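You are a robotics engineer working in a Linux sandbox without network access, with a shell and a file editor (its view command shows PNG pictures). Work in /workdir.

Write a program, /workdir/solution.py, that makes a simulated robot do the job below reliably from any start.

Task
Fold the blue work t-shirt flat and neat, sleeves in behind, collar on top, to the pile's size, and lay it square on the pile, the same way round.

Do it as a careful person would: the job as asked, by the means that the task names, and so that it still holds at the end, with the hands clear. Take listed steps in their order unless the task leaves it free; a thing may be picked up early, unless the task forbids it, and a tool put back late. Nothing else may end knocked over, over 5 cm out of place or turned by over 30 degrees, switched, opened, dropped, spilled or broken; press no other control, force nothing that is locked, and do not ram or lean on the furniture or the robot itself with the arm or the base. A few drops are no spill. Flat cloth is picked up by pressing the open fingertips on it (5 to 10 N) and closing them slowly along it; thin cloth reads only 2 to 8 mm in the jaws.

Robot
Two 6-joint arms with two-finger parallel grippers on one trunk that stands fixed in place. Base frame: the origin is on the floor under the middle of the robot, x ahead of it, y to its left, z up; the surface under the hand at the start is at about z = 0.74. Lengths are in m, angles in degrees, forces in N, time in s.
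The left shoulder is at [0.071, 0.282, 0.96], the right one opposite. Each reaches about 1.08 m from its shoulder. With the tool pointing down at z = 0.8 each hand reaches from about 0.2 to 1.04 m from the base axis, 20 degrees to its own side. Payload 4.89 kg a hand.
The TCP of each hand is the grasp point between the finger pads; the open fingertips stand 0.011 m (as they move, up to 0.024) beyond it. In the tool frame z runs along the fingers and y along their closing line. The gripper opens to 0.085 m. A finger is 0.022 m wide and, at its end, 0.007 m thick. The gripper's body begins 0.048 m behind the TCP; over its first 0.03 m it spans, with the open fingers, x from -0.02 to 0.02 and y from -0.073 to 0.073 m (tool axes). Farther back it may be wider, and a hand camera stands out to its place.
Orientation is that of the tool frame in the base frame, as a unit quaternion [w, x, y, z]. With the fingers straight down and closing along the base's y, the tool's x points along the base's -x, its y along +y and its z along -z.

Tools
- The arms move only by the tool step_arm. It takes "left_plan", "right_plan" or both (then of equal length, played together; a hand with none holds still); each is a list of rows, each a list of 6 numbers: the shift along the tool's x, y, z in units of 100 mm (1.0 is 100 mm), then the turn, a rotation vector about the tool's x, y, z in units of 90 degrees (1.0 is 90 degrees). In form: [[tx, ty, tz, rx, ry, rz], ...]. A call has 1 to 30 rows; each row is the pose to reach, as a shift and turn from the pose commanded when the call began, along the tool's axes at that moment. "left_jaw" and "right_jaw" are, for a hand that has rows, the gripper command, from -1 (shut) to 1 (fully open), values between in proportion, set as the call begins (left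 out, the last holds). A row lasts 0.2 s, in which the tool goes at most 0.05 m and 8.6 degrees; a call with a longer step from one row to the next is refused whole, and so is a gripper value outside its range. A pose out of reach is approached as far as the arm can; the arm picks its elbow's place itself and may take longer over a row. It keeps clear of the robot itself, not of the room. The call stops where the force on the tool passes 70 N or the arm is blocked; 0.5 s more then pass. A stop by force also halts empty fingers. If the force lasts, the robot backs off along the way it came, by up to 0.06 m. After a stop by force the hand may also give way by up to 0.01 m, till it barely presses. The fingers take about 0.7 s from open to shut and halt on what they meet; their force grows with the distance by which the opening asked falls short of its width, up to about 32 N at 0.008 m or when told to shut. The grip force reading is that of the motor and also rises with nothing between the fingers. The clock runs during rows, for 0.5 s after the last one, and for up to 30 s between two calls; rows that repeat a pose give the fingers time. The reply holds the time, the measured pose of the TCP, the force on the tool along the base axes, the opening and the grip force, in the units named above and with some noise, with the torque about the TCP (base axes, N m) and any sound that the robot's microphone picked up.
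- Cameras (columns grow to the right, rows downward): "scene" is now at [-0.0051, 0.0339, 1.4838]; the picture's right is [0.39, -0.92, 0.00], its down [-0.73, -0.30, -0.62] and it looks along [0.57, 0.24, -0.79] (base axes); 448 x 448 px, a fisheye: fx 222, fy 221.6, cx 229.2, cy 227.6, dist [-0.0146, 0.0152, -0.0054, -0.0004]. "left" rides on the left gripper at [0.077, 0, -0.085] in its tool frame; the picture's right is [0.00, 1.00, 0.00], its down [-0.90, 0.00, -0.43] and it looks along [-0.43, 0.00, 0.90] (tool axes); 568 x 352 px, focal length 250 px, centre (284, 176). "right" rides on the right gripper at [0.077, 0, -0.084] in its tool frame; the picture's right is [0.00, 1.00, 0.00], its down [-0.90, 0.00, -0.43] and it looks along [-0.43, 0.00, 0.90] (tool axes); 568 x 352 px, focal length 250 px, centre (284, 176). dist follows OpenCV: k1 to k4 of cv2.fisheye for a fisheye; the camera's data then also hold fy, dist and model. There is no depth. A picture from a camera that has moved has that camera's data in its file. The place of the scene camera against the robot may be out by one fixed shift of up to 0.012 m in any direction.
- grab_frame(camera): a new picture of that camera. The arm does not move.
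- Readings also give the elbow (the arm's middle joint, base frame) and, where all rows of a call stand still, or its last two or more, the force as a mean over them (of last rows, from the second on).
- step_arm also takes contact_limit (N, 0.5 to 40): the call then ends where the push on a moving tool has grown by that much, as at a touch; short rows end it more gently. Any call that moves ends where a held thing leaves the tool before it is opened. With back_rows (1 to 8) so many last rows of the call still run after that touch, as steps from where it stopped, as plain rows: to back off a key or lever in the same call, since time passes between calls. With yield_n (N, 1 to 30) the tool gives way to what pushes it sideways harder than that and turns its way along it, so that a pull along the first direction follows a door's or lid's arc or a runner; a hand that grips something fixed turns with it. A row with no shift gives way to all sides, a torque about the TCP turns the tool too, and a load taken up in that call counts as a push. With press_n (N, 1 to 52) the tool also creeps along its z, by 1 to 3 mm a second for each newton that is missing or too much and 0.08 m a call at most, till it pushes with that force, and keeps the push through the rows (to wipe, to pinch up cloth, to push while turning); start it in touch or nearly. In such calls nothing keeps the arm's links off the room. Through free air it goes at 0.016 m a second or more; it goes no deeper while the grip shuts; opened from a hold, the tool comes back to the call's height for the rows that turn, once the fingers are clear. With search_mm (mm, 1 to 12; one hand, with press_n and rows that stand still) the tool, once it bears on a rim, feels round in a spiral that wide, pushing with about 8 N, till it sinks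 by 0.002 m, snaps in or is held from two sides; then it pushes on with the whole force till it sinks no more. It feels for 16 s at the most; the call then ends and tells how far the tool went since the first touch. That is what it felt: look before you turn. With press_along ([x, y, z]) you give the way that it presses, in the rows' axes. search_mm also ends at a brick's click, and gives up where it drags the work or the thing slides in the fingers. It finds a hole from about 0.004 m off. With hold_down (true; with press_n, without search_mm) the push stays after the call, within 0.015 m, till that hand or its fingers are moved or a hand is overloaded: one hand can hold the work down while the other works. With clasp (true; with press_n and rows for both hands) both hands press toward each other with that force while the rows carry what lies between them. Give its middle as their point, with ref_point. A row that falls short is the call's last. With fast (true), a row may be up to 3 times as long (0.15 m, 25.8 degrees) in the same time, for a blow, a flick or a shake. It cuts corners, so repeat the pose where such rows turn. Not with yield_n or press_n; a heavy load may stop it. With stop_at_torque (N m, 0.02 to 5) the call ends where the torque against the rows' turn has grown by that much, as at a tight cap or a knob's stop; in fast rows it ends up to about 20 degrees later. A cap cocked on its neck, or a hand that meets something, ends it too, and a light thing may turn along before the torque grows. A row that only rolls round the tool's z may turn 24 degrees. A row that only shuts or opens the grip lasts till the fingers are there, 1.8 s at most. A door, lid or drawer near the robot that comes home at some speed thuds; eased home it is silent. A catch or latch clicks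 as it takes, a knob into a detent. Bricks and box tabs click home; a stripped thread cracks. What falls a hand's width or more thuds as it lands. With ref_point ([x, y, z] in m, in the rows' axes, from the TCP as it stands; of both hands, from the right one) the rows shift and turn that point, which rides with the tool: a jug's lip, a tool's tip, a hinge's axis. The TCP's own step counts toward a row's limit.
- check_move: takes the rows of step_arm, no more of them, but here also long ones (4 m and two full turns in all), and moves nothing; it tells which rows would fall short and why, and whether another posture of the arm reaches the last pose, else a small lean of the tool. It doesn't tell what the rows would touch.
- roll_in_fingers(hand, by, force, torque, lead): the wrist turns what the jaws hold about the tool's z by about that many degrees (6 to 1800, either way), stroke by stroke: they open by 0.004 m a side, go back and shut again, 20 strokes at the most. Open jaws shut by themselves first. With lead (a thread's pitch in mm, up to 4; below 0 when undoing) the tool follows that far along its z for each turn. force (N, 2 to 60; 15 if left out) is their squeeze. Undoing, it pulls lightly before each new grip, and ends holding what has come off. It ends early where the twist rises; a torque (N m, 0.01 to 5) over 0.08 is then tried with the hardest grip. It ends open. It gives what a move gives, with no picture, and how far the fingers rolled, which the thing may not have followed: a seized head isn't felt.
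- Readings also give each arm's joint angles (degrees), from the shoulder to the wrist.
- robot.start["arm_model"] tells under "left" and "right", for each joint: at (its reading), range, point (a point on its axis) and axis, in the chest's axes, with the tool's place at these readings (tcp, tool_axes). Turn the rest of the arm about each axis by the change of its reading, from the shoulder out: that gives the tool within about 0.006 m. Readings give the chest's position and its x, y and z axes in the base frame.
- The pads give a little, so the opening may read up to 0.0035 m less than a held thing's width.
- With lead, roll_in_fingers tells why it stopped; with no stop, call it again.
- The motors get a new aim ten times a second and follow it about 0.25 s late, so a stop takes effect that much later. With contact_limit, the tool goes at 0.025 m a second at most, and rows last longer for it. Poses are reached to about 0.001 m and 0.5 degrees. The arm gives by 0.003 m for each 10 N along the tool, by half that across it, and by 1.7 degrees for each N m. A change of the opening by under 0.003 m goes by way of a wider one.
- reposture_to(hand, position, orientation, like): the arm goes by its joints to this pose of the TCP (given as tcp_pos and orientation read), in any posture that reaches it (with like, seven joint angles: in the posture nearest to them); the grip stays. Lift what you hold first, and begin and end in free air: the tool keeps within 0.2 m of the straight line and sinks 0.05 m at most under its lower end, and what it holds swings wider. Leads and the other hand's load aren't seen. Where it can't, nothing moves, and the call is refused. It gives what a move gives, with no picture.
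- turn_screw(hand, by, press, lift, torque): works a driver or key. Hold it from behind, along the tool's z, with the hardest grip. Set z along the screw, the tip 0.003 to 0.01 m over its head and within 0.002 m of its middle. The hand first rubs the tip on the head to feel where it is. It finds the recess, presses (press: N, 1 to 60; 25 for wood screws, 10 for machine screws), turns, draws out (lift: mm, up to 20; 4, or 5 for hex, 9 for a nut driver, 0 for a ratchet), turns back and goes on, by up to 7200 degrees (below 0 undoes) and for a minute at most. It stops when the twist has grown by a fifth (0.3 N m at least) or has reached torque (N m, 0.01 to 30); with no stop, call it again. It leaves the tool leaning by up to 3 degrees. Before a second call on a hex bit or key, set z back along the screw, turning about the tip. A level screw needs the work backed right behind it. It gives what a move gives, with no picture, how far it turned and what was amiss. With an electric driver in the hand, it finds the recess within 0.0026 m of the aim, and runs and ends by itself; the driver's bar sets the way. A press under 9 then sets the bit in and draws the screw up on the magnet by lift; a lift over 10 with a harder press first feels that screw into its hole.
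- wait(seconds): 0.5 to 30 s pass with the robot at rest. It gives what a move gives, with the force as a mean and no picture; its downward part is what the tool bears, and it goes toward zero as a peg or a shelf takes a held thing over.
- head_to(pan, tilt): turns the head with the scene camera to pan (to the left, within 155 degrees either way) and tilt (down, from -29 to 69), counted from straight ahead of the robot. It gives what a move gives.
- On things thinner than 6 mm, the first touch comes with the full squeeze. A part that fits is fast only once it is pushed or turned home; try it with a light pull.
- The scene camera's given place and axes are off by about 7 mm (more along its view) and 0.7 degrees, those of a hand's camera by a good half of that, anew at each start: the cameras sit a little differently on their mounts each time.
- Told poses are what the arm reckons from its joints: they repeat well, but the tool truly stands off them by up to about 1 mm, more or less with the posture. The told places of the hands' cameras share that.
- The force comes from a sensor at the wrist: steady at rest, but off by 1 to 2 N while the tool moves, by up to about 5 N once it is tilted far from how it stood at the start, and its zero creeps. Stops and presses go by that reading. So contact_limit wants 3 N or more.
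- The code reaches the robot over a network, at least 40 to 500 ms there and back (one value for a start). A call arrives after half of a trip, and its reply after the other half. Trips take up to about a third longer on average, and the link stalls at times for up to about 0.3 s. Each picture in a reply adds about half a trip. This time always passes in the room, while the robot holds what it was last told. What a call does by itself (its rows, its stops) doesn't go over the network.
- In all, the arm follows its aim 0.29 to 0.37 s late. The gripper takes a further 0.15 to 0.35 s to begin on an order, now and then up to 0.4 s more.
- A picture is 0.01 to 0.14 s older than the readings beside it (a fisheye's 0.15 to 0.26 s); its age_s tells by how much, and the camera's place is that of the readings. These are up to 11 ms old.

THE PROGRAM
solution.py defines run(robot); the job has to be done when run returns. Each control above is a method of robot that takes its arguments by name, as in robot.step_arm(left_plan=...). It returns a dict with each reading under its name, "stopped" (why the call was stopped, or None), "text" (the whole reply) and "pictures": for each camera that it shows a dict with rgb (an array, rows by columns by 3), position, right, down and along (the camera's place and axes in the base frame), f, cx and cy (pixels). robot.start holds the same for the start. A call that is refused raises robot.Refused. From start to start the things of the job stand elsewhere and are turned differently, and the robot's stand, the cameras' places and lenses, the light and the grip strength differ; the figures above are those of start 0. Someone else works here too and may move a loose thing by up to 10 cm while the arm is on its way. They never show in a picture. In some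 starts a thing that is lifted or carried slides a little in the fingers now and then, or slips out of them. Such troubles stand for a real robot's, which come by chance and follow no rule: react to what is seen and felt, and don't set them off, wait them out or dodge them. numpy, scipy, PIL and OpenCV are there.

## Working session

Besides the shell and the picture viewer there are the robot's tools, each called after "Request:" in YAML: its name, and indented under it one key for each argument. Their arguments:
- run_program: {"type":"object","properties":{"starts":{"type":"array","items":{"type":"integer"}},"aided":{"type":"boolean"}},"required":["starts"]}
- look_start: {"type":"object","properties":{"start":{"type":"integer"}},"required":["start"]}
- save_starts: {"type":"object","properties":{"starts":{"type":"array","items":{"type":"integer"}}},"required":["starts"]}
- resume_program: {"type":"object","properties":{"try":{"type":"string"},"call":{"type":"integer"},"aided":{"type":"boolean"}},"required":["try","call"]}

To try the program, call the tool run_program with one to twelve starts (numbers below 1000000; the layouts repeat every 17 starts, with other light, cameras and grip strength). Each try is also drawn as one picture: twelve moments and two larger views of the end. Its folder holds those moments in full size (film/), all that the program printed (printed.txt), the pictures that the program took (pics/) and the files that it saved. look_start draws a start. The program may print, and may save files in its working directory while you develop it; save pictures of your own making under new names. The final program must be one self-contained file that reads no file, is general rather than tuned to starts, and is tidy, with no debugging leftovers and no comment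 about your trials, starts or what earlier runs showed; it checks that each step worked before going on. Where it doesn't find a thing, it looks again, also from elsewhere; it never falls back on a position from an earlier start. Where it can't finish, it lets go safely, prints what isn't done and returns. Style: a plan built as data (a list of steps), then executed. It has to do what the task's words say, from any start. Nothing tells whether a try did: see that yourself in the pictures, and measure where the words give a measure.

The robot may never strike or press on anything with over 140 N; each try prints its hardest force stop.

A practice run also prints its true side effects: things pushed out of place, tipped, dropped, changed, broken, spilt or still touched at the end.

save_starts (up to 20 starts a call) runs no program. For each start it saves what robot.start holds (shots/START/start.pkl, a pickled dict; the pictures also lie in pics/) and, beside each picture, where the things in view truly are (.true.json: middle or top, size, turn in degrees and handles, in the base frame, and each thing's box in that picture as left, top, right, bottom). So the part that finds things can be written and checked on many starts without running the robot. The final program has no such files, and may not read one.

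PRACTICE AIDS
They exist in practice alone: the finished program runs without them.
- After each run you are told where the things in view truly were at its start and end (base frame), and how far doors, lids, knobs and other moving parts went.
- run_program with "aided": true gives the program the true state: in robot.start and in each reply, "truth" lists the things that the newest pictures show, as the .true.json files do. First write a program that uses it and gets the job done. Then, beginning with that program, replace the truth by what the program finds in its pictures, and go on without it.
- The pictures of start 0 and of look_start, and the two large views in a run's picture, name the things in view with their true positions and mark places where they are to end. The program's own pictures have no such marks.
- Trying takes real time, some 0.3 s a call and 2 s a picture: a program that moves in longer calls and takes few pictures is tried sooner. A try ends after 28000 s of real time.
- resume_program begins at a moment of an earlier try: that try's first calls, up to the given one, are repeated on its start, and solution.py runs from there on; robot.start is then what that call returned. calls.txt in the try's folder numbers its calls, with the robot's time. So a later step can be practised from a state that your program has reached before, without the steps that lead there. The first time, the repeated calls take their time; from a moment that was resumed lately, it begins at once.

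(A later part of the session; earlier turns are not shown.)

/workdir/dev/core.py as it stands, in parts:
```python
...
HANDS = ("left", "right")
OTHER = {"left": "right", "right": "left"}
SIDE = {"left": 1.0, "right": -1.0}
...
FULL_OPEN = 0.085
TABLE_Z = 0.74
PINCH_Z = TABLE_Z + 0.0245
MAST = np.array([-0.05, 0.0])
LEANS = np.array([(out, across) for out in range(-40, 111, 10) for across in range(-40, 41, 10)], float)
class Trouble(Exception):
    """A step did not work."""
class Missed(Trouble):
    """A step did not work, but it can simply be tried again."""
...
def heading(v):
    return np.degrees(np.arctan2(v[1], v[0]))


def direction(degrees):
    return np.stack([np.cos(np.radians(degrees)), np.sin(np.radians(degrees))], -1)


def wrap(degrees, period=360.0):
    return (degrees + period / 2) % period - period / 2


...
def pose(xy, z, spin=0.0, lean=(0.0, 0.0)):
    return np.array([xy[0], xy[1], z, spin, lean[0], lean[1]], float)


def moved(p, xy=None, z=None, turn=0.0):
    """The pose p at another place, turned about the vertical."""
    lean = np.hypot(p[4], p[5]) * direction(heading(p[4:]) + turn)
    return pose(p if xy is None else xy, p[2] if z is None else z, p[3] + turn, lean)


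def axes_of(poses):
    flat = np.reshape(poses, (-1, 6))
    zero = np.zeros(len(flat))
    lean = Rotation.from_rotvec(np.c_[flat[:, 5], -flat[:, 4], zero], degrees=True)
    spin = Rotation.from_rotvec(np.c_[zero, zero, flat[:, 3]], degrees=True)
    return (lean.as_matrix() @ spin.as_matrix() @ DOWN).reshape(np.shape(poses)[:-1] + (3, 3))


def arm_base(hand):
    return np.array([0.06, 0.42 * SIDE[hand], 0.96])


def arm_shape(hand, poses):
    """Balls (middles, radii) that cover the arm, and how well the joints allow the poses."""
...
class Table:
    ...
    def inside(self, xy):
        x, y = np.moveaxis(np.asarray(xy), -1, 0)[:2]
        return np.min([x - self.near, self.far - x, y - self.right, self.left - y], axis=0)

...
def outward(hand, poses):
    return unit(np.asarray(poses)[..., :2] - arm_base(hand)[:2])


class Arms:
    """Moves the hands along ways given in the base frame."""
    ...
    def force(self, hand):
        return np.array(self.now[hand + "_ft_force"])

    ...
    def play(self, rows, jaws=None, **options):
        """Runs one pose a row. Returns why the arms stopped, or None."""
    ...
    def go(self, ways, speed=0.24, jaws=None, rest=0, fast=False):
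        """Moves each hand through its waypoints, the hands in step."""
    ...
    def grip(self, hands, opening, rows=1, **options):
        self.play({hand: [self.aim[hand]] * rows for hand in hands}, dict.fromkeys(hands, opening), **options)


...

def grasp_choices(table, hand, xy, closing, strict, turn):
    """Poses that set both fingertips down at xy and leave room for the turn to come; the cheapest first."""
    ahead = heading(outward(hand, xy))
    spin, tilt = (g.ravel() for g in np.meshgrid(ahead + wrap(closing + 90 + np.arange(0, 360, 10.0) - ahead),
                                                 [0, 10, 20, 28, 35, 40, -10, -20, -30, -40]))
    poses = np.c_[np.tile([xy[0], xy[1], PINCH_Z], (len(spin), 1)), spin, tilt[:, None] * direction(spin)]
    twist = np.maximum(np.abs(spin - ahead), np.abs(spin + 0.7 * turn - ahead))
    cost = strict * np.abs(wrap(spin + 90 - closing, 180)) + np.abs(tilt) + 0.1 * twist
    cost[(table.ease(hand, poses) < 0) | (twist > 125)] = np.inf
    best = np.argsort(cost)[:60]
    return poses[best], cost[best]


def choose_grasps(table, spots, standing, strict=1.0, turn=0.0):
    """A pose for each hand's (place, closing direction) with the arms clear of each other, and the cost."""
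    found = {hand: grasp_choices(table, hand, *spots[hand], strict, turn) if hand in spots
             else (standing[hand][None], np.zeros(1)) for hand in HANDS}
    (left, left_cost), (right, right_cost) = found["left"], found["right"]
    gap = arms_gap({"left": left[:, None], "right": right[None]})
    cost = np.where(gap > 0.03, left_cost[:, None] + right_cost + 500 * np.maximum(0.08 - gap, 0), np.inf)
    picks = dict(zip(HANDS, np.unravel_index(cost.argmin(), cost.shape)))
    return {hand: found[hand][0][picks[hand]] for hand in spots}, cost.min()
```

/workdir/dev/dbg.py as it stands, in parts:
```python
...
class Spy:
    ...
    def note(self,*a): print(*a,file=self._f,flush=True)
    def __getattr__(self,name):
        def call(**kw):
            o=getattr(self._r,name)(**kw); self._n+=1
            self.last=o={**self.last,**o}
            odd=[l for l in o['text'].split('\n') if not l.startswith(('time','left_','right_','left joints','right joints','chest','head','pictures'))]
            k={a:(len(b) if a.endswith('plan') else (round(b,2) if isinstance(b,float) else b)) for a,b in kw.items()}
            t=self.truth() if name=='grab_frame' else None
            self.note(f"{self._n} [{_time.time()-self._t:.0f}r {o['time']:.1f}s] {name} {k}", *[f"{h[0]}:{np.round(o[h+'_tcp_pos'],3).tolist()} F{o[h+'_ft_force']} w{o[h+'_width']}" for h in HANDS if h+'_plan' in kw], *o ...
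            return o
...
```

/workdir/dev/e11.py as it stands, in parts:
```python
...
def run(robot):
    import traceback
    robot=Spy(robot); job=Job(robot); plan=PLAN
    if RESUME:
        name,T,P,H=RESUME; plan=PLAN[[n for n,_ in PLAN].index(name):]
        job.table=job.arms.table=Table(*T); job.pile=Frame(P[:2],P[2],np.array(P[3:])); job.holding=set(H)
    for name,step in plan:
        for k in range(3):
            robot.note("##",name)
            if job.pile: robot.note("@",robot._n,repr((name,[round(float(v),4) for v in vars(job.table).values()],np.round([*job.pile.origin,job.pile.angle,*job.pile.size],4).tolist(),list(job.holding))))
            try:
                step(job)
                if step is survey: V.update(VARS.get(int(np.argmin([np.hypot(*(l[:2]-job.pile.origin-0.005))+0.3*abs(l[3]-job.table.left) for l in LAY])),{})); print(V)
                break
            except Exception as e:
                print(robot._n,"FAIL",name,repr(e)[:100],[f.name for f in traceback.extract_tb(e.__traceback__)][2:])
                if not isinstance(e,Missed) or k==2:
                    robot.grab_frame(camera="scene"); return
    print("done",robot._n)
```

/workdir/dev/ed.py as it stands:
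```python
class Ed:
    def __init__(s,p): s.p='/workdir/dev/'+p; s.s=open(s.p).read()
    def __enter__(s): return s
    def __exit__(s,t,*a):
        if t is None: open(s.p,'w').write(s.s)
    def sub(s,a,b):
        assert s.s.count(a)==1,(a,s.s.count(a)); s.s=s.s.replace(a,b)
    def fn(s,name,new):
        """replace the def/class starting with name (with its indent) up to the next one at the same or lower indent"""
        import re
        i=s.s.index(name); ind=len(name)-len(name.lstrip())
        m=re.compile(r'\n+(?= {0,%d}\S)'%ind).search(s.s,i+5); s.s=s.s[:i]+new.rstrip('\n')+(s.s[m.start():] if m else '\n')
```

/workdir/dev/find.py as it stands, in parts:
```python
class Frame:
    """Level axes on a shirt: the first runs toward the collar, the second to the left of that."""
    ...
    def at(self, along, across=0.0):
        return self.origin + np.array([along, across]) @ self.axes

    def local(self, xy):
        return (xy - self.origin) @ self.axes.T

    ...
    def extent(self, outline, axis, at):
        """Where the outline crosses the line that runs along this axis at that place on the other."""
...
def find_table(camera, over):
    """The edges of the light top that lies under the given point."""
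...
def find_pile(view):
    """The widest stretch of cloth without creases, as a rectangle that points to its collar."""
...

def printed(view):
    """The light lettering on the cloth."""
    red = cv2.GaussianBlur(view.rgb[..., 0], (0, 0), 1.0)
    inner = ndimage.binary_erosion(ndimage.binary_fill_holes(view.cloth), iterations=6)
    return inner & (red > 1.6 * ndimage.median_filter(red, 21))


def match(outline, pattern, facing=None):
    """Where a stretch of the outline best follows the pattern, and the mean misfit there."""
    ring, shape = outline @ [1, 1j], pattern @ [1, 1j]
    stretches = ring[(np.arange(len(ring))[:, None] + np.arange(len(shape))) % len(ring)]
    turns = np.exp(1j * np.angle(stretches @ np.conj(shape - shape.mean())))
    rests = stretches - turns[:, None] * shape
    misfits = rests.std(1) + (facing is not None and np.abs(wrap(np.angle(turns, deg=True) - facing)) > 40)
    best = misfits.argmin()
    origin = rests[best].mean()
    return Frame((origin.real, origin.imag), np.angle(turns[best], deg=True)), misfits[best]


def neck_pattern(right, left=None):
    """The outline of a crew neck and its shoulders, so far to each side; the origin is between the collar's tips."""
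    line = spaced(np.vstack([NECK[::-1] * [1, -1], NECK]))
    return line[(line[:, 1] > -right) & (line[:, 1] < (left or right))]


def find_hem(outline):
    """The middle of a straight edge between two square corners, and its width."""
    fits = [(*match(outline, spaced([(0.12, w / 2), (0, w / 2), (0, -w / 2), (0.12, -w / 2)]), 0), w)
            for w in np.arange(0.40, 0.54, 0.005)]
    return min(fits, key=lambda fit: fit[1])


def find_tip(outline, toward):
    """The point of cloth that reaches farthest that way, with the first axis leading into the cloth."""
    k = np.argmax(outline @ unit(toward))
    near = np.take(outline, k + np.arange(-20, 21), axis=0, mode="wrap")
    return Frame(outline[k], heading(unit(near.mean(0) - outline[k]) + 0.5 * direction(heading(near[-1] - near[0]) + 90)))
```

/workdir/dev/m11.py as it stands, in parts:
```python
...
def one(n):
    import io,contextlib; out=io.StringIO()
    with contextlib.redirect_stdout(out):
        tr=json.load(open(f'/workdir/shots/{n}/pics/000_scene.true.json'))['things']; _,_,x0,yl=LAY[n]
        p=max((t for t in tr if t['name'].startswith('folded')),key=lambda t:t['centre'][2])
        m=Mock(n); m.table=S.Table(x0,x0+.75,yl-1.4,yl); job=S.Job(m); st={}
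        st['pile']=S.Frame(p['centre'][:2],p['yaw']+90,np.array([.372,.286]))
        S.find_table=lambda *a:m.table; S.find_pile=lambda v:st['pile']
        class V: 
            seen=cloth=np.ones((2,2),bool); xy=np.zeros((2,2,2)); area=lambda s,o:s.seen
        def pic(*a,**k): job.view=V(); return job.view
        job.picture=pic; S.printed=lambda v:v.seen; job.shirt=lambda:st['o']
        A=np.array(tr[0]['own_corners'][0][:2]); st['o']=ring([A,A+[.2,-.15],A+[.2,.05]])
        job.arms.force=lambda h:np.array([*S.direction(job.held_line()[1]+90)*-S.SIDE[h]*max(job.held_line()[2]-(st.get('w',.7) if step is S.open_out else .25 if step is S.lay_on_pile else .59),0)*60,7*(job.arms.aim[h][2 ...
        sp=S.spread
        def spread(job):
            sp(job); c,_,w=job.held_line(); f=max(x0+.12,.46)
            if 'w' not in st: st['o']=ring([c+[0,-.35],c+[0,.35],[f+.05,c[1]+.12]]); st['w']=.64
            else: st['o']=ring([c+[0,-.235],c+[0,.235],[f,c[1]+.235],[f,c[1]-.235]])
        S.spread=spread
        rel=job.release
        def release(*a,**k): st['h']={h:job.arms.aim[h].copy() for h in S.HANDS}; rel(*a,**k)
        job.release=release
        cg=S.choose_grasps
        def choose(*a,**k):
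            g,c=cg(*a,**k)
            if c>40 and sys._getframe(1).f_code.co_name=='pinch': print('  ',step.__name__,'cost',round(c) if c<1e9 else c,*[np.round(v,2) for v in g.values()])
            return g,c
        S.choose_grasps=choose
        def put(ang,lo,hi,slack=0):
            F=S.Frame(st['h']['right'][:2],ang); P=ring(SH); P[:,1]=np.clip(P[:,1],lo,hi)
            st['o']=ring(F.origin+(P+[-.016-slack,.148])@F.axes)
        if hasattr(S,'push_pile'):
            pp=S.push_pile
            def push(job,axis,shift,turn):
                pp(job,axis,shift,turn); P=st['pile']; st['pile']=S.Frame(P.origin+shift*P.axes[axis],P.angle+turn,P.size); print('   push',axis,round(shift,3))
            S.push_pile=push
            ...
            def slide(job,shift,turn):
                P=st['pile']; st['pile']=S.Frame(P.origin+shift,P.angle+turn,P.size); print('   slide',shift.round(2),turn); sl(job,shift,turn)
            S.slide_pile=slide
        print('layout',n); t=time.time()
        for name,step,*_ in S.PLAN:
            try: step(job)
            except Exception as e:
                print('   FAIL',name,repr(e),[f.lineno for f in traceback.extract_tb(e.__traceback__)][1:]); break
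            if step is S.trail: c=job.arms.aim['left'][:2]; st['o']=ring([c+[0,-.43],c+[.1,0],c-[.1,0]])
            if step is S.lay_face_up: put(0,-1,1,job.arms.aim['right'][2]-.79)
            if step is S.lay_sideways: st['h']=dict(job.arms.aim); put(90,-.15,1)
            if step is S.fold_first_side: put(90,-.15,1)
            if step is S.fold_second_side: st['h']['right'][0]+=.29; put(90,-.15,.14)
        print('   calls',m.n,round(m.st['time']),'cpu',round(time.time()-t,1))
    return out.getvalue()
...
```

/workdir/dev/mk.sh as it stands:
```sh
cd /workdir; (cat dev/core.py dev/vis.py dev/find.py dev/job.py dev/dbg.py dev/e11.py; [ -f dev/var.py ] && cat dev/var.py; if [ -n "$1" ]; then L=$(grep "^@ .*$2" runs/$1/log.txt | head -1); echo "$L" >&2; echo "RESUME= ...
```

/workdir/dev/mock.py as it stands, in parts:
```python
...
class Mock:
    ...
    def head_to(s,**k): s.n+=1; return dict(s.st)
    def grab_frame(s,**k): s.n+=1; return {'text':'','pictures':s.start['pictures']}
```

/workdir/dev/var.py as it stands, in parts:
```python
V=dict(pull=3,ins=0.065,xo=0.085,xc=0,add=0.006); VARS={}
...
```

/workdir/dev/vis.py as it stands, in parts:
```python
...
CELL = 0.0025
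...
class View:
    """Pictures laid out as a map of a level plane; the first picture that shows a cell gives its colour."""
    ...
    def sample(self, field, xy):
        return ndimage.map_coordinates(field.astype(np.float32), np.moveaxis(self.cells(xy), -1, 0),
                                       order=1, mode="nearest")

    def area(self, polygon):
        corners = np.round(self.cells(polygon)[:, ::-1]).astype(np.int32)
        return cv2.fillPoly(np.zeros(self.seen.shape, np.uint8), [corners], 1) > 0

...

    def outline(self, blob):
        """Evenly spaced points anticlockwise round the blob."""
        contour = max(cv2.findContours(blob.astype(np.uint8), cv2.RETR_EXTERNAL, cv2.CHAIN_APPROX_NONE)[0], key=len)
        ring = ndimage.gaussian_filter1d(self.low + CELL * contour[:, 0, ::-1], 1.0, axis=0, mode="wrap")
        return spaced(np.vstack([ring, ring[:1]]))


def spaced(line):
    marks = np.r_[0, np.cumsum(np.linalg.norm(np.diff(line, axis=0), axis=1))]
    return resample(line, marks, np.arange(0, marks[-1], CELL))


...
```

View /tmp/a.png

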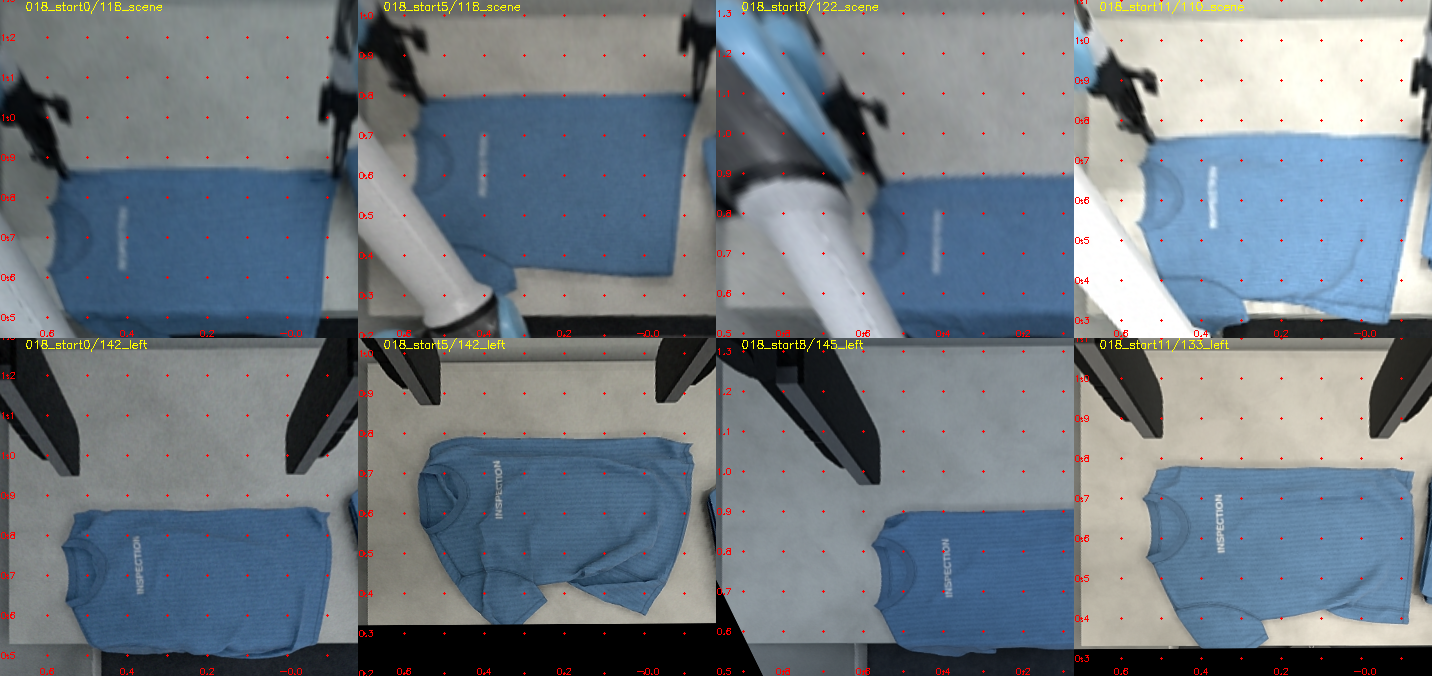

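```bash
cd /workdir && cp dev/job.py dev/job_old.py && cp dev/var.py dev/var_old.py && cat > dev/job.py <<'E'


# ---------------------------------------------------------------- skills
SHIRT_LENGTH = 0.66
SHIRT_WIDTH = 0.47
SLEEVE_SPAN = 0.67
LOW = 0.035


class Job:
    """What is known about the work, and the skills that the steps share."""

    def __init__(self, robot):
        self.robot, self.arms = robot, Arms(robot)
        self.table = self.pile = self.rim = self.view = None
        self.pile_top = TABLE_Z + 0.04
        self.pile_shift, self.pile_turn = np.zeros(2), 0.0
        self.holding = set()
        self.doubted = np.zeros(2)
        self.first_corner = (-1, 0.2)

    def picture(self, camera, z=TABLE_Z + 0.005):
        balls = [ball for hand in HANDS if hand != camera for ball in zip(*arm_shape(hand, self.arms.aim[hand])[:2])]
        self.view = View([self.robot.grab_frame(camera=camera)["pictures"][camera]],
                         (self.table.near - 0.06, self.table.right), (self.table.far + 0.03, self.table.left + 0.03),
                         z, balls)
        return self.view

    def look(self, hand, xy, height=0.5, z=TABLE_Z + 0.005):
        """A view round xy from this hand's camera; the other hand steps aside if it is free."""
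        place = np.asarray(xy) - [0.16 * height, 0]
        excess = max(np.linalg.norm(place - arm_base(hand)[:2]) - (0.9 - 0.55 * height), 0)
        out = outward(hand, place)
        ways = {hand: pose(place - excess * out, TABLE_Z + height, 0, np.degrees(np.arctan2(excess, height)) * out)}
        if OTHER[hand] not in self.holding:
            ways[OTHER[hand]] = rest_pose(OTHER[hand])
        self.arms.go({h: [p] for h, p in ways.items()}, 0.6, {hand: FULL_OPEN}, rest=1, fast=True)
        return self.picture(hand, z)

    def shirt(self):
        """The shirt's outline in the newest view."""
        blobs = self.view.blobs(self.view.cloth & ~self.view.area(self.pile.corners(0.03)), 0.012)
        if not blobs:
            raise Missed("the shirt is not in view")
        return self.view.outline(blobs[0])

    def look_at_pile(self):
        return self.look("right", self.pile.origin, 0.5, self.pile_top - 0.016)

    def track_pile(self):
        """Finds the pile again near the place where it is expected."""
        self.pile, misfit = find_again(self.look_at_pile(), self.pile, self.rim)
        self.robot.note("PILE", self.pile.origin, self.pile.angle, misfit)  #DEV
        if misfit > 0.011:
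            raise Missed("the pile is not where it was")

    def pile_edge(self):
        return self.pile.corners()[:, 1].max()

    def lane(self):
        """The y of the free stretch of table where the shirt is spread."""
        return min((self.pile_edge() + self.table.left) / 2, self.pile_edge() + 0.4)

    def descend(self, grasps, opening):
        """Sets the open fingertips just over the cloth, if that still lies as it was seen."""
        arms, seen = self.arms, self.view
        over = {hand: p + np.r_[-0.1 * axes_of(p)[:, 2], 0, 0, 0] for hand, p in grasps.items()}
        arms.go({hand: [p] for hand, p in over.items()}, 0.55, dict.fromkeys(grasps, opening), fast=True)
        hand = min(grasps)
        spot, now = grasps[hand][:2], self.picture(hand, seen.z)
        near = now.seen & seen.seen & (np.linalg.norm(now.xy - spot, axis=-1) < 0.08) & (self.table.inside(now.xy) > 0.04)
        changed = ndimage.binary_erosion(near & (now.cloth != seen.cloth), iterations=5).any()
        if changed and np.linalg.norm(spot - self.doubted) > 0.015:
            self.doubted = spot
            raise Missed("the shirt has moved")
        arms.go({hand: [moved(p, z=p[2] + 0.015)] for hand, p in grasps.items()}, rest=2)

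    def pinch(self, spots, opening=0.035, strict=3.0, turn=0.0, surface=TABLE_Z):
        """Presses the open fingertips on the cloth at each hand's (place, closing direction) and shuts them."""
        arms = self.arms
        grasps, cost = choose_grasps(self.table, spots, surface + tip_reach(opening) + 0.002, arms.aim, strict, turn)
        if not np.isfinite(cost):
            raise Trouble("the cloth lies out of reach")
        self.descend(grasps, opening)
        idle = {hand: arms.force(hand)[2] for hand in grasps}
        for _ in range(6):
            arms.go({hand: [p] for hand, p in grasps.items()}, 0.04)
            pushes = {hand: arms.force(hand)[2] - idle[hand] for hand in grasps}
            if all(4 < push < 11 for push in pushes.values()):
                break
            for hand, push in pushes.items():
                grasps[hand][2] += np.clip(0.0003 * (push - 7), -0.002, 0.006)
        arms.grip(grasps, 0, press_n=7.0)
        self.holding |= set(grasps)
        if min(arms.width(hand) for hand in grasps) < 0.001:
            self.release(grasps)
            raise Missed("the fingers shut on nothing")

    def release(self, hands, opening=0.04):
        self.arms.grip(hands, opening)
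        self.holding = self.holding - set(hands)
        self.arms.go({hand: [moved(self.arms.aim[hand], z=self.arms.aim[hand][2] + 0.08)] for hand in hands})

    def held_line(self):
        """The middle between the hands, the heading square to their line, and their distance."""
        left, right = (self.arms.aim[hand][:2] for hand in HANDS)
        return (left + right) / 2, wrap(heading(left - right) - 90), np.linalg.norm(left - right)

    def carry(self, stops, lean=(0.0, 0.0), **options):
        """Both hands carry the cloth between them through stops of (middle, heading, distance, height)."""
        before = self.held_line()[1]
        self.arms.go({hand: [pose(Frame(middle, angle).at(0, SIDE[hand] * width / 2), TABLE_Z + height,
                                  self.arms.aim[hand][3] + angle - before, lean)
                             for middle, angle, width, height in stops] for hand in HANDS}, **options)
        if min(self.arms.width(hand) for hand in HANDS) < 0.0005:
            raise Trouble("the cloth slipped from the fingers")

    def tighten(self, pull, most):
        """Parts the hands till the cloth between them pulls so much harder, but by so far at most."""
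        arms = self.arms
        apart = np.r_[direction(self.held_line()[1] + 90), 0, 0, 0, 0]
        slack = None
        for _ in range(20):
            tension, width = (arms.force("right") - arms.force("left")) @ apart[:3] / 2, self.held_line()[2]
            slack = min(tension, 1.0) if slack is None else slack
            if tension - slack > pull or width > most - 0.004:
                break
            step = min(0.008 + 0.012 * (slack + pull - tension), 0.05, most - width)
            arms.go({hand: [arms.aim[hand] + SIDE[hand] * step / 2 * apart] for hand in HANDS})
        return self.held_line()[2]


def rest_pose(hand):
    return pose((0.45, 0.45 * SIDE[hand]), TABLE_Z + 0.4)


def farthest_x(y, width, reach):
    """How far ahead both hands get when they stand so far apart round y."""
    return min(arm_base(hand)[0] + np.sqrt(reach ** 2 - (y + SIDE[hand] * width / 2 - arm_base(hand)[1]) ** 2)
               for hand in HANDS)


# ---------------------------------------------------------------- the pile
def survey(job):
    arms = job.arms
    over = job.held_line()[0]
    for pan in (0, -25, 25):
        job.robot.head_to(pan=pan + heading(over), tilt=48)
        job.table = arms.table = find_table(job.robot.grab_frame(camera="scene")["pictures"]["scene"], over)
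        job.pile = find_pile(job.picture("scene", job.pile_top)) or find_pile(job.picture("right", job.pile_top))
        for _ in range(3):
            if job.pile is not None:
                expected, job.pile = job.pile, find_pile(job.look_at_pile())
                if job.pile is not None and np.linalg.norm(job.pile.origin - expected.origin) < 0.06:
                    job.rim = find_rim(job.view, job.pile)
                    return
    raise Missed("the pile is not in view")


def first_fold_x(table):
    return max(table.near + 0.33, 0.74)


def handy_shift(table, pile):
    """The least shift and turn of the pile that bring it, and the work beside it, within reach of the two hands."""
    shifts = np.stack(np.meshgrid(*[np.arange(-0.3, 0.301, 0.01)] * 2), -1).reshape(-1, 2) @ pile.axes
    turns = (0, 5, 10, 15, 20)
    corners = np.array([Frame(pile.origin, pile.angle + turn, pile.size).corners() + shifts[:, None] for turn in turns])
    edge = corners[..., 1].max(-1)
    cross_fold = np.dstack([np.full(edge.shape, first_fold_x(table) - 0.065), edge + 0.34])
    lacks = [np.linalg.norm(corners[:, :, 0] - arm_base("left")[:2], axis=-1) - 1.0,
             np.linalg.norm(cross_fold - arm_base("right")[:2], axis=-1) - 0.98,
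             0.8 - (table.left - edge), 0.02 - table.inside(corners).min(-1)]
    costs = 300 * np.sum(np.maximum(lacks, 0) ** 2, 0) + np.abs(shifts @ pile.axes.T).sum(1) + 0.015 * np.c_[list(turns)]
    turn, shift = np.unravel_index(costs.argmin(), costs.shape)
    return shifts[shift], turns[turn]


def note_pile_move(job, shift):
    """Adds up how far the pile has been moved, after a move that was meant to shift it by so much."""
    before, job.pile = job.pile, Frame(job.pile.origin + shift, job.pile.angle, job.pile.size)
    try:
        job.track_pile()
    finally:
        job.pile_shift += job.pile.origin - before.origin
        job.pile_turn += job.pile.angle - before.angle


def slide_pile(job, shift, turn):
    """Draws the pile along with the open fingertips pressed lightly on its top."""
    arms, middle = job.arms, job.pile.origin
    arms.go({"right": [pose(middle, job.pile_top + 0.05)]}, 0.5, fast=True)
    way_down = [pose(middle, z) for z in np.arange(job.pile_top + 0.05, TABLE_Z + 0.02, -0.003)]
    if not arms.play({"right": way_down}, contact_limit=4):
        raise Missed("the pile is not under the hand")
    arms.play({"right": [moved(arms.aim["right"], middle + shift * part, turn=turn * part)
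                         for part in np.linspace(-0.2, 1, 24).clip(0)]}, press_n=8.0)
    arms.go({"right": [moved(arms.aim["right"], z=job.pile_top + 0.06)]})
    note_pile_move(job, shift)


def make_room(job):
    if np.linalg.norm(handy_shift(job.table, job.pile)[0]) > 0.025:
        job.track_pile()
        slide_pile(job, *handy_shift(job.table, job.pile))


def push_pile(job, axis, shift, turn):
    """Pushes the pile along one of its axes with the open fingertips, low on its side, and steers it round."""
    def at_side(part, gap, height):
        way = np.sign(shift) * direction(pile.angle + 90 * axis + turn * part)
        place = pile.origin + shift * part * pile.axes[axis] - way * (pile.size[axis] / 2 + 0.013 + gap)
        return pose(place, TABLE_Z + height, wrap(pile.angle + 90 * axis, 180) + turn * part, 15 * way)

    pile = job.pile
    job.arms.go({"right": [at_side(0, 0.045, 0.15), at_side(0, 0.04, 0.02)]})
    job.arms.go({"right": [at_side(0, 0, 0.02), at_side(1, 0, 0.02)]}, 0.08)
    job.arms.go({"right": [at_side(1, 0.04, 0.02)]})
    job.arms.go({"right": [at_side(1, 0.04, 0.15)]})
    note_pile_move(job, shift * pile.axes[axis])


def restore_pile(job):
    for _ in range(4):
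        way = -job.pile_shift @ job.pile.axes.T
        axis = np.abs(way).argmax()
        if abs(way[axis]) < 0.02:
            return
        job.rim = find_rim(job.look_at_pile(), job.pile)
        push_pile(job, axis, way[axis], np.clip(-job.pile_turn, *80 * abs(way[axis]) * np.array([-1, 1])))
    raise Trouble("the pile is not back in its place")


# ---------------------------------------------------------------- opening the shirt out
def take_corner(job):
    job.picture("scene")
    job.look("left", find_tip(job.shirt(), job.first_corner).at(0.04), 0.35)
    tip = find_tip(job.shirt(), job.first_corner)
    job.pinch({"left": (tip.at(0.014), tip.angle + 90)}, 0.04, 1.0)


def hang(job):
    """Lifts the shirt by the left hand's corner and shakes it loose."""
    held = job.arms.aim["left"]
    over = (np.clip(job.table.near + 0.2, 0.55, 0.7), job.lane() - 0.1)
    job.arms.go({"left": [pose(held, max(held[2], TABLE_Z + 0.3), held[3]), pose(over, TABLE_Z + 0.84, held[3])],
                 "right": [rest_pose("right")] * 2})
    job.robot.grab_frame(camera="scene")  #DEV
    top = job.arms.aim["left"]
    if job.arms.play({"left": [moved(top, z=top[2] - 0.14), top] * 4 + [top]}, fast=True):
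        raise Trouble("the cloth slipped from the fingers")
    job.robot.grab_frame(camera="scene")  #DEV


def take_lowest(job):
    """Trails the hanging shirt over the table; the right hand pinches the tip that hung lowest."""
    held, y = job.arms.aim["left"], job.lane()
    job.arms.go({"left": [pose((held[0], y + across), TABLE_Z + height, held[3])
                          for across, height in ((-0.2, 0.84), (-0.1, 0.74), (0.25, 0.41))],
                 "right": [rest_pose("right")] * 3})
    job.look("right", job.arms.aim["left"][:2] - [0, 0.47], 0.33)
    tip = find_tip(job.shirt(), (0, -1))
    job.pinch({"right": (tip.at(0.016), tip.angle + 90)}, 0.04, 0.3)


def spread(job, pull, most):
    """Pulls the cloth taut between the hands and draws it over the table, away from the robot."""
    y, width = job.lane(), np.clip(job.held_line()[2], 0.4, 0.6)
    first = max(job.table.near + 0.04, 0.38)
    job.carry([((first + 0.1, y), 0, width, 0.45), ((first, y), 0, width, 0.6)], rest=2)
    width = job.tighten(pull, most)
    last = min(first + 0.56, job.table.far - 0.11, farthest_x(y, width, 1.0))
    job.carry([((last, y), 0, width, max(0.6 - (last - first), 0.06)), ((last, y), 0, width, 0.05)])
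    return width


def spread_diagonal(job):
    if "right" in job.holding:
        job.release(["right"], 0.05)
    if job.arms.aim["left"][2] < TABLE_Z + 0.8:
        hang(job)
    take_lowest(job)
    if spread(job, 5.0, 0.75) < 0.735:
        raise Missed("the hands do not hold a hem corner and the opposite sleeve")


def spread_by_sleeves(job):
    """The hand at the hem corner changes to the free sleeve, which trails on its side of the diagonal."""
    job.picture("scene")
    hand = "left" if find_tip(job.shirt(), (-1, 0)).origin[1] > job.held_line()[0][1] else "right"
    for aside in (0.45, -0.6):
        toward = (-1, aside * SIDE[hand])
        job.release([hand], 0.05)
        job.look(hand, find_tip(job.shirt(), toward).at(0.04), 0.33)
        tip = find_tip(job.shirt(), toward)
        job.pinch({hand: (tip.at(0.016), tip.angle + 90)}, 0.04, 0.3)
        spread(job, 3.0, SLEEVE_SPAN + 0.02)
        job.picture("scene")
        if find_hem(job.shirt())[1] < 0.012:
            return job.release(HANDS)
    raise Trouble("the hem does not come to lie open")


def take_hem(job):
    job.look("left", (max(job.table.near + 0.18, 0.52), job.lane()), 0.45)
    hem, misfit, width = find_hem(job.shirt())
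    if misfit > 0.012:
        raise Trouble("the hem does not lie open")
    job.pinch({hand: (hem.at(hem.extent(job.shirt(), 0, across)[0] + 0.016, across), hem.angle + 90)
               for hand, across in (("left", width / 2 - 0.024), ("right", 0.024 - width / 2))})


def lay_face_up(job):
    width = job.held_line()[2] + 0.025
    y = max(job.pile_edge() + 0.08, -0.1) + width / 2
    first = min(job.table.far - 0.14, farthest_x(y, width, 0.925))
    last = max(first - SHIRT_LENGTH, 0.32)
    top = SHIRT_LENGTH + 0.06
    job.carry([((job.held_line()[0][0] + 0.08, y), 0, width, 0.25), ((first, y), 0, width, top)], rest=3)
    job.carry([((last, y), 0, width, top - (first - last) - 0.02)])
    job.release(["left"])
    job.arms.go({"right": [np.r_[job.arms.aim["right"][:4], 0, 35]]})


# ---------------------------------------------------------------- folding
def strip_width(job):
    """The folded sides give a little on the way to the pile, so they are folded this narrow."""
    return job.pile.size[1] - V['narrow']


def take_shoulder(job):
    hem = job.arms.aim["right"]
    view = job.look("left", (hem[0] + 0.45, hem[1] + 0.15), 0.45)
    lettering = printed(view) & view.area(job.shirt())
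    if lettering.sum() < 40:
        raise Trouble("the shirt does not lie face up")
    neck, misfit = match(job.shirt(), neck_pattern(0.18), 0, view.xy[lettering].mean(0) + [0.18, 0])
    job.robot.note("NECK", neck.origin, neck.angle, misfit)  #DEV
    if misfit > 0.012:
        raise Trouble("the collar does not lie open")
    across = 0.011 - strip_width(job) / 2
    spot = neck.at(neck.extent(job.shirt(), 0, across)[1] - 0.02, across)
    job.pinch({"left": (spot, heading(spot - hem[:2]) + 90)}, turn=90)


def lay_sideways(job):
    """The hands hold one fold line; laid down sideways, the shirt comes to lie on that side's sleeve."""
    middle, angle, _ = job.held_line()
    loose, top = SHIRT_LENGTH - 0.065, (SLEEVE_SPAN + strip_width(job)) / 2 + 0.02
    x, y = first_fold_x(job.table), max(job.pile_edge() + 0.07 + loose / 2, 0.05)
    job.carry([((middle + (0.45, y)) / 2, angle * 0.8, loose, 0.3), ((0.42, y), 0, loose, top)], rest=3)
    width = job.tighten(V['pull'], SHIRT_LENGTH + 0.01)
    job.carry([((max(x - top + 0.03, 0.28), y), 0, width, top)], rest=2)
    job.carry([((x - 0.04, y), 0, width, 0.05), ((x, y), 0, width, LOW)])
    job.robot.grab_frame(camera="scene")  #DEV
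    job.carry([((x, y), 0, loose, LOW)])


def move_in_on_hem(job):
    if "right" in job.holding:
        job.release(["right"])
    corner = job.arms.aim["left"][:2] - [0, SHIRT_LENGTH - 0.065]
    job.look("right", corner - [0.06, -0.05], 0.25)
    across = (SHIRT_WIDTH - strip_width(job)) / 2 - 0.013
    line = Frame(corner, heading((across, SHIRT_LENGTH)))
    job.pinch({"right": (line.at(line.extent(job.shirt(), 0, across)[0] + 0.016, across), line.angle + 90)})


def fold_first_side(job):
    lay_sideways(job)
    job.release(HANDS)


def strip_frame(job):
    """Looks at the shirt as it lies sideways. The frame runs along the folded far edge, from the collar's tips."""
    job.look("left", (first_fold_x(job.table) - 0.15, job.lane()), 0.52, TABLE_Z + 0.008)
    outline = job.shirt()
    frame = Frame(outline.mean(0), 90)
    ends = np.percentile(frame.local(outline)[:, 0], [0, 100]) + [0.08, -0.12]
    along = np.linspace(*ends, 20)
    slope, offset = np.polyfit(along, [frame.extent(outline, 1, at)[0] for at in along], 1)
    frame = Frame(frame.at(0, offset), 90 + np.degrees(np.arctan(slope)))
    return Frame(frame.at(frame.local(outline)[:, 0].max()), frame.angle), outline


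def take_second_side(job):
    strip, outline = strip_frame(job)
    across = strip_width(job) - 0.005
    hem, shoulder = strip.extent(outline, 0, across) + [0.016, -0.02]
    job.pinch({"left": (strip.at(shoulder, across), strip.angle + 90), "right": (strip.at(hem, across), strip.angle + 90)})


def fold_second_side(job):
    middle, angle, span = job.held_line()
    line = Frame(middle, angle)
    job.carry([(line.at(0.015), angle, span, 0.06)], rest=2)
    width = job.tighten(V['pull'], SHIRT_LENGTH)
    for stops, rest in (((0.095, 0.19), (0.18, 0.235)), 2), (((0.03, 0.055), (0.003, LOW)), 0):
        job.carry([(line.at(shift), angle, width, height) for shift, height in stops], speed=0.2, rest=rest)
        job.robot.grab_frame(camera="scene")  #DEV
    job.carry([(line.at(0.003), angle, span + 0.01, LOW)])
    job.release(HANDS)


def take_cross_fold(job):
    """Pinches deep, through the body and the folded sides behind it, so that these stay in while the shirt hangs."""
    job.track_pile()
    strip, outline = strip_frame(job)
    along = -job.pile.size[0] - 0.008
    far, near = strip.extent(outline, 1, along) + [V['ins'], -V['ins']]
    job.pinch({"left": (strip.at(along, near), strip.angle), "right": (strip.at(along, far), strip.angle)},
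              V['xo'], turn=-90)


def lay_on_pile(job):
    """Both halves hang from the cross fold; drawn over the pile from its collar end, the hem half goes underneath."""
    middle, angle, width = job.held_line()
    pile, base, width = job.pile, job.pile_top - TABLE_Z, width + V['add']
    half, top = pile.size[0] / 2, base + pile.size[0] + 0.02
    job.carry([(middle, angle, width, 0.12), ((min(middle[0], 0.68) - 0.02, middle[1]), angle, width, top)])
    job.robot.grab_frame(camera="scene")  #DEV
    job.carry([(pile.at(half - 0.02), pile.angle, width, top)], speed=0.2, rest=3)
    job.robot.grab_frame(camera="scene")  #DEV
    lean = V['lean'] * pile.axes[0]
    job.carry([(pile.at(V['end'] + 0.03 - half), pile.angle, width, base + 0.07),
               (pile.at(V['end'] - half), pile.angle, width, base + LOW)], lean, speed=0.2)
    job.robot.grab_frame(camera="scene")  #DEV
    job.arms.grip(HANDS, 0.04)
    job.holding = set()
    job.arms.go({hand: [p + np.r_[-0.08 * axes_of(p)[:, 2], 0, 0, 0]] for hand, p in job.arms.aim.items()}, 0.1)
    job.arms.go({hand: [moved(p, z=p[2] + 0.08)] for hand, p in job.arms.aim.items()})


def inspect(job):
    job.look("right", job.pile.origin, 0.45, job.pile_top + 0.01)
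    job.robot.grab_frame(camera="scene")  #DEV


PLAN = [
    ("find the table and the pile", survey),
    ("pinch a corner of the shirt", take_corner),
    ("let the shirt hang out", hang),
    ("bring the pile within reach of both hands", make_room),
    ("spread the shirt by its diagonal", spread_diagonal),
    ("spread the shirt by its sleeves", spread_by_sleeves),
    ("pinch the hem", take_hem),
    ("lay the shirt out face up", lay_face_up),
    ("pinch the shoulder on the first fold line", take_shoulder),
    ("turn the shirt sideways", lay_sideways),
    ("pinch the hem on the first fold line", move_in_on_hem),
    ("fold the first side in behind", fold_first_side),
    ("pinch the second fold line", take_second_side),
    ("fold the second side in behind", fold_second_side),
    ("pinch the cross fold", take_cross_fold),
    ("fold the shirt onto the pile", lay_on_pile),
    ("check the folded shirt", inspect),
    ("push the pile back to its place", restore_pile),
]
E
cd dev && python3 - <<'E'
from ed import Ed
with Ed('core.py') as e:
    e.sub("PINCH_Z = TABLE_Z + 0.0245\n","")
    e.sub("def grasp_choices(table, hand, xy, closing, strict, turn):",'''def tip_reach(opening):
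    """How far the fingertips stand beyond the TCP."""
    return 0.024 - 0.013 * (opening / FULL_OPEN) ** 2.6


def grasp_choices(table, hand, xy, closing, z, strict, turn):''')
    e.sub("xy[1], PINCH_Z]","xy[1], z]")
    e.sub("def choose_grasps(table, spots, standing,","def choose_grasps(table, spots, z, standing,")
    e.sub("*spots[hand], strict, turn)","*spots[hand], z, strict, turn)")
with Ed('find.py') as e:
    e.sub("def printed(view):",'''def find_rim(view, pile):
    """Points on the edge of the cloth round the pile, in its axes."""
    edge = view.edge() & view.area(pile.corners(0.04))
    return pile.local(view.xy[edge])[::4]


def find_again(view, pile, rim):
    """The pile's frame, moved to where its rim follows the edge of the cloth best, and the mean misfit there."""
    distance = np.minimum(ndimage.distance_transform_edt(~view.edge()) * CELL, 0.02)
    for reach, swing in ((0.12, 24), (0.012, 3)):
        places = pile.origin + np.stack(np.meshgrid(*[np.linspace(-reach, reach, 25)] * 2), -1).reshape(-1, 2)
        angles = pile.angle + np.linspace(-swing, swing, 13)
        misfits = np.array([view.sample(distance, places[:, None] + rim @ Frame((0, 0), angle).axes).mean(1)
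                            for angle in angles])
        angle, place = np.unravel_index(misfits.argmin(), misfits.shape)
        pile = Frame(places[place], angles[angle], pile.size)
    return pile, misfits.min()


def printed(view):''')
    e.fn("def match",'''def match(outline, pattern, facing=None, near=None):
    """Where a stretch of the outline best follows the pattern, and the mean misfit there."""
    ring, shape = outline @ [1, 1j], pattern @ [1, 1j]
    stretches = ring[(np.arange(len(ring))[:, None] + np.arange(len(shape))) % len(ring)]
    turns = np.exp(1j * np.angle(stretches @ np.conj(shape - shape.mean())))
    rests = stretches - turns[:, None] * shape
    origins, angles, misfits = rests.mean(1), np.angle(turns, deg=True), rests.std(1)
    if facing is not None:
        misfits += np.abs(wrap(angles - facing)) > 40
    if near is not None:
        misfits += np.abs(origins - complex(*near)) > 0.05
    best = misfits.argmin()
    return Frame((origins[best].real, origins[best].imag), angles[best]), misfits[best]
''')
    e.sub("np.arange(0.40, 0.54, 0.005)","np.arange(0.40, 0.50, 0.005)")
with Ed('vis.py') as e:
    e.sub("    def outline(self, blob):",'''    def edge(self):
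        """Where cloth is seen to end."""
        filled = ndimage.binary_fill_holes(self.cloth)
        return filled & ndimage.binary_dilation(self.seen & ~filled) & ndimage.binary_erosion(self.seen, iterations=4)

    def outline(self, blob):''')
with Ed('dbg.py') as e:
    e.sub("t['top_z'])","t['top_z'],t['corners'])")
with Ed('e11.py') as e:
    e.sub("job.holding=set(H)","job.holding=set(H); job.rim=job.pile.local(spaced(job.pile.corners()[[0,1,2,3,0]]))[::4]")
with Ed('m11.py') as e:
    e.sub("S.find_pile=lambda v:st['pile']","S.find_pile=lambda v:st['pile']; S.find_rim=lambda *a:0; S.find_again=lambda *a:(st['pile'],0); m.note=lambda *a:0; mt=S.match; S.match=lambda o,p,f=None,n=None:mt(o,p,f)")
    e.sub("np.ones((2,2),bool); xy=np.zeros((2,2,2));","np.ones((9,9),bool); xy=np.zeros((9,9,2)); z=0;")
    e.sub("(st.get('w',.7) if step is S.open_out else .25 if step is S.lay_on_pile else .59),0)*60","(.76 if step is S.spread_diagonal else .68 if step is S.spread_by_sleeves else .62),0)*60")
    e.sub("def spread(job):\n            sp(job);","def spread(job,*a):\n            sp(job,*a);")
    e.sub("[f,c[1]-.235]])\n","[f,c[1]-.235]])\n            return w\n")
    e.sub("S.spread=spread\n","S.spread=spread\n        lk=job.look\n        def look(*a):\n            if step is S.spread_diagonal: c=job.arms.aim['left'][:2]; st['o']=ring([c+[0,-.47],c+[.1,0],c-[.1,0]])\n            return lk(*a)\n        job.look=look\n")
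    e.sub("            if step is S.trail: c=job.arms.aim['left'][:2]; st['o']=ring([c+[0,-.43],c+[.1,0],c-[.1,0]])\n","")
    e.sub("pp(job,axis,shift,turn); P=st['pile']; st['pile']=S.Frame(P.origin+shift*P.axes[axis],P.angle+turn,P.size);","P=st['pile']; st['pile']=S.Frame(P.origin+shift*P.axes[axis],P.angle+turn,P.size); pp(job,axis,shift,turn);")
    e.sub("np.array([.372,.286])","np.array([.36,.276])")
    e.sub("def put(ang,lo,hi,slack=0):","def put(ang,lo,hi,slack=0,off=.12):")
    e.sub("-slack,.148]","-slack,off]")
    e.sub("[2]-.79)","[2]-.79,.21)")
    e.sub("put(90,-.15,1)\n            if step is S.fold_first_side: put(90,-.15,1)","put(82,-.22,1,0,.21)\n            if step is S.fold_first_side: put(90,-.135,1)")
    e.sub("+=.29; put(90,-.15,.14)","+=.24; put(90,-.135,.13)")
E
cd ..; echo "V=dict(pull=1.5,ins=0.06,xo=0.085,add=0.01,lean=40,end=0.02,narrow=0.012); VARS={}" > dev/var.py; sh dev/mk.sh; time python3 dev/m11.py | cut -c1-170
```

```text
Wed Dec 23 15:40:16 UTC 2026
layout 0
   slide [-0.06  0.1 ] 0
   take_cross_fold cost inf [   0.66    0.23    0.75 -180.     -0.      0.  ] [  0.8    0.23   0.75 180.    -0.    -0.  ]
   FAIL pinch the cross fold Trouble('the cloth lies out of reach') [909, 581]
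   calls 101 163 cpu 3.1
layout 1
   slide [-0.13  0.1 ] 0
   take_cross_fold cost inf [   0.57    0.11    0.75 -180.     -0.     -0.  ] [  0.72   0.11   0.75 180.    -0.     0.  ]
   FAIL pinch the cross fold Trouble('the cloth lies out of reach') [909, 581]
   calls 100 163 cpu 2.4
layout 2
   take_cross_fold cost inf [   0.55    0.02    0.75 -180.     -0.     -0.  ] [  0.69   0.02   0.75 180.    -0.     0.  ]
   FAIL pinch the cross fold Trouble('the cloth lies out of reach') [909, 581]
   calls 95 144 cpu 2.6
layout 3
   slide [-0.08  0.11] 0
   take_cross_fold cost inf [   0.58    0.22    0.75 -180.     -0.     -0.  ] [  0.72   0.22   0.75 180.    -0.    -0.  ]
   FAIL pinch the cross fold Trouble('the cloth lies out of reach') [909, 581]
   calls 100 164 cpu 3.2
layout 4
   slide [-0.09 -0.02] 0
   take_cross_fold cost inf [   0.68    0.21    0.75 -180.     -0.     -0.  ] [  0.83   0.21   0.75 180.    -0.     0.  ]
   FAIL pinch the cross fold Trouble('the cloth lies out of reach') [909, 581]
   calls 101 162 cpu 2.7
layout 5
   take_cross_fold cost inf [   0.55    0.22    0.75 -180.     -0.     -0.  ] [  0.69   0.22   0.75 180.    -0.     0.  ]
   FAIL pinch the cross fold Trouble('the cloth lies out of reach') [909, 581]
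   calls 94 146 cpu 2.7
layout 6
   take_cross_fold cost inf [ 5.5e-01  1.4e-01  7.5e-01 -1.8e+02 -0.0e+00 -0.0e+00] [ 6.9e-01  1.4e-01  7.5e-01  1.8e+02 -0.0e+00  0.0e+00]
   FAIL pinch the cross fold Trouble('the cloth lies out of reach') [909, 581]
   calls 94 143 cpu 2.3
layout 7
   slide [-0.14  0.09] 0
   take_cross_fold cost inf [   0.65    0.19    0.75 -180.     -0.     -0.  ] [  0.79   0.19   0.75 180.    -0.     0.  ]
   FAIL pinch the cross fold Trouble('the cloth lies out of reach') [909, 581]
   calls 101 162 cpu 2.7
layout 8
   slide [-0.11 -0.23] 10
   take_cross_fold cost inf [   0.7     0.22    0.75 -180.     -0.     -0.  ] [  0.84   0.22   0.75 180.    -0.     0.  ]
   FAIL pinch the cross fold Trouble('the cloth lies out of reach') [909, 581]
   calls 101 161 cpu 2.7
layout 9
   slide [-0.03  0.03] 0
   take_cross_fold cost inf [   0.61    0.28    0.75 -180.     -0.     -0.  ] [  0.76   0.28   0.75 180.    -0.     0.  ]
   FAIL pinch the cross fold Trouble('the cloth lies out of reach') [909, 581]
   calls 101 164 cpu 3.0
layout 10
   take_cross_fold cost inf [   0.55    0.2     0.75 -180.     -0.     -0.  ] [  0.69   0.2    0.75 180.    -0.     0.  ]
   FAIL pinch the cross fold Trouble('the cloth lies out of reach') [909, 581]
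   calls 94 143 cpu 2.3
layout 11
   take_cross_fold cost inf [   0.55    0.19    0.75 -180.     -0.     -0.  ] [  0.69   0.19   0.75 180.    -0.     0.  ]
   FAIL pinch the cross fold Trouble('the cloth lies out of reach') [909, 581]
   calls 94 145 cpu 2.5
layout 12
   slide [-0.06 -0.  ] 0
   take_cross_fold cost inf [ 5.5e-01  1.1e-01  7.5e-01 -1.8e+02 -0.0e+00 -0.0e+00] [ 7.0e-01  1.1e-01  7.5e-01  1.8e+02 -0.0e+00  0.0e+00]
   FAIL pinch the cross fold Trouble('the cloth lies out of reach') [909, 581]
   calls 100 163 cpu 3.1
layout 13
   slide [-0.05  0.  ] 0
   take_cross_fold cost inf [   0.58    0.18    0.75 -180.     -0.     -0.  ] [  0.73   0.18   0.75 180.    -0.     0.  ]
   FAIL pinch the cross fold Trouble('the cloth lies out of reach') [909, 581]
   calls 100 163 cpu 2.7
layout 14
   slide [-0.09  0.05] 0
   take_cross_fold cost inf [ 5.5e-01  3.0e-02  7.5e-01 -1.8e+02 -0.0e+00 -0.0e+00] [ 6.9e-01  3.0e-02  7.5e-01  1.8e+02 -0.0e+00  0.0e+00]
   FAIL pinch the cross fold Trouble('the cloth lies out of reach') [909, 581]
   calls 101 161 cpu 2.5
layout 15
   take_cross_fold cost inf [   0.55    0.19    0.75 -180.     -0.     -0.  ] [  0.69   0.19   0.75 180.    -0.     0.  ]
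   FAIL pinch the cross fold Trouble('the cloth lies out of reach') [909, 581]
   calls 94 144 cpu 2.3
layout 16
   slide [-0.07 -0.09] 0
   take_cross_fold cost inf [   0.63    0.27    0.75 -180.     -0.      0.  ] [  0.78   0.27   0.75 180.    -0.     0.  ]
   FAIL pinch the cross fold Trouble('the cloth lies out of reach') [909, 581]
   calls 101 162 cpu 1.5
real	0m12.402s
user	0m22.212s
sys	0m0.898s
```

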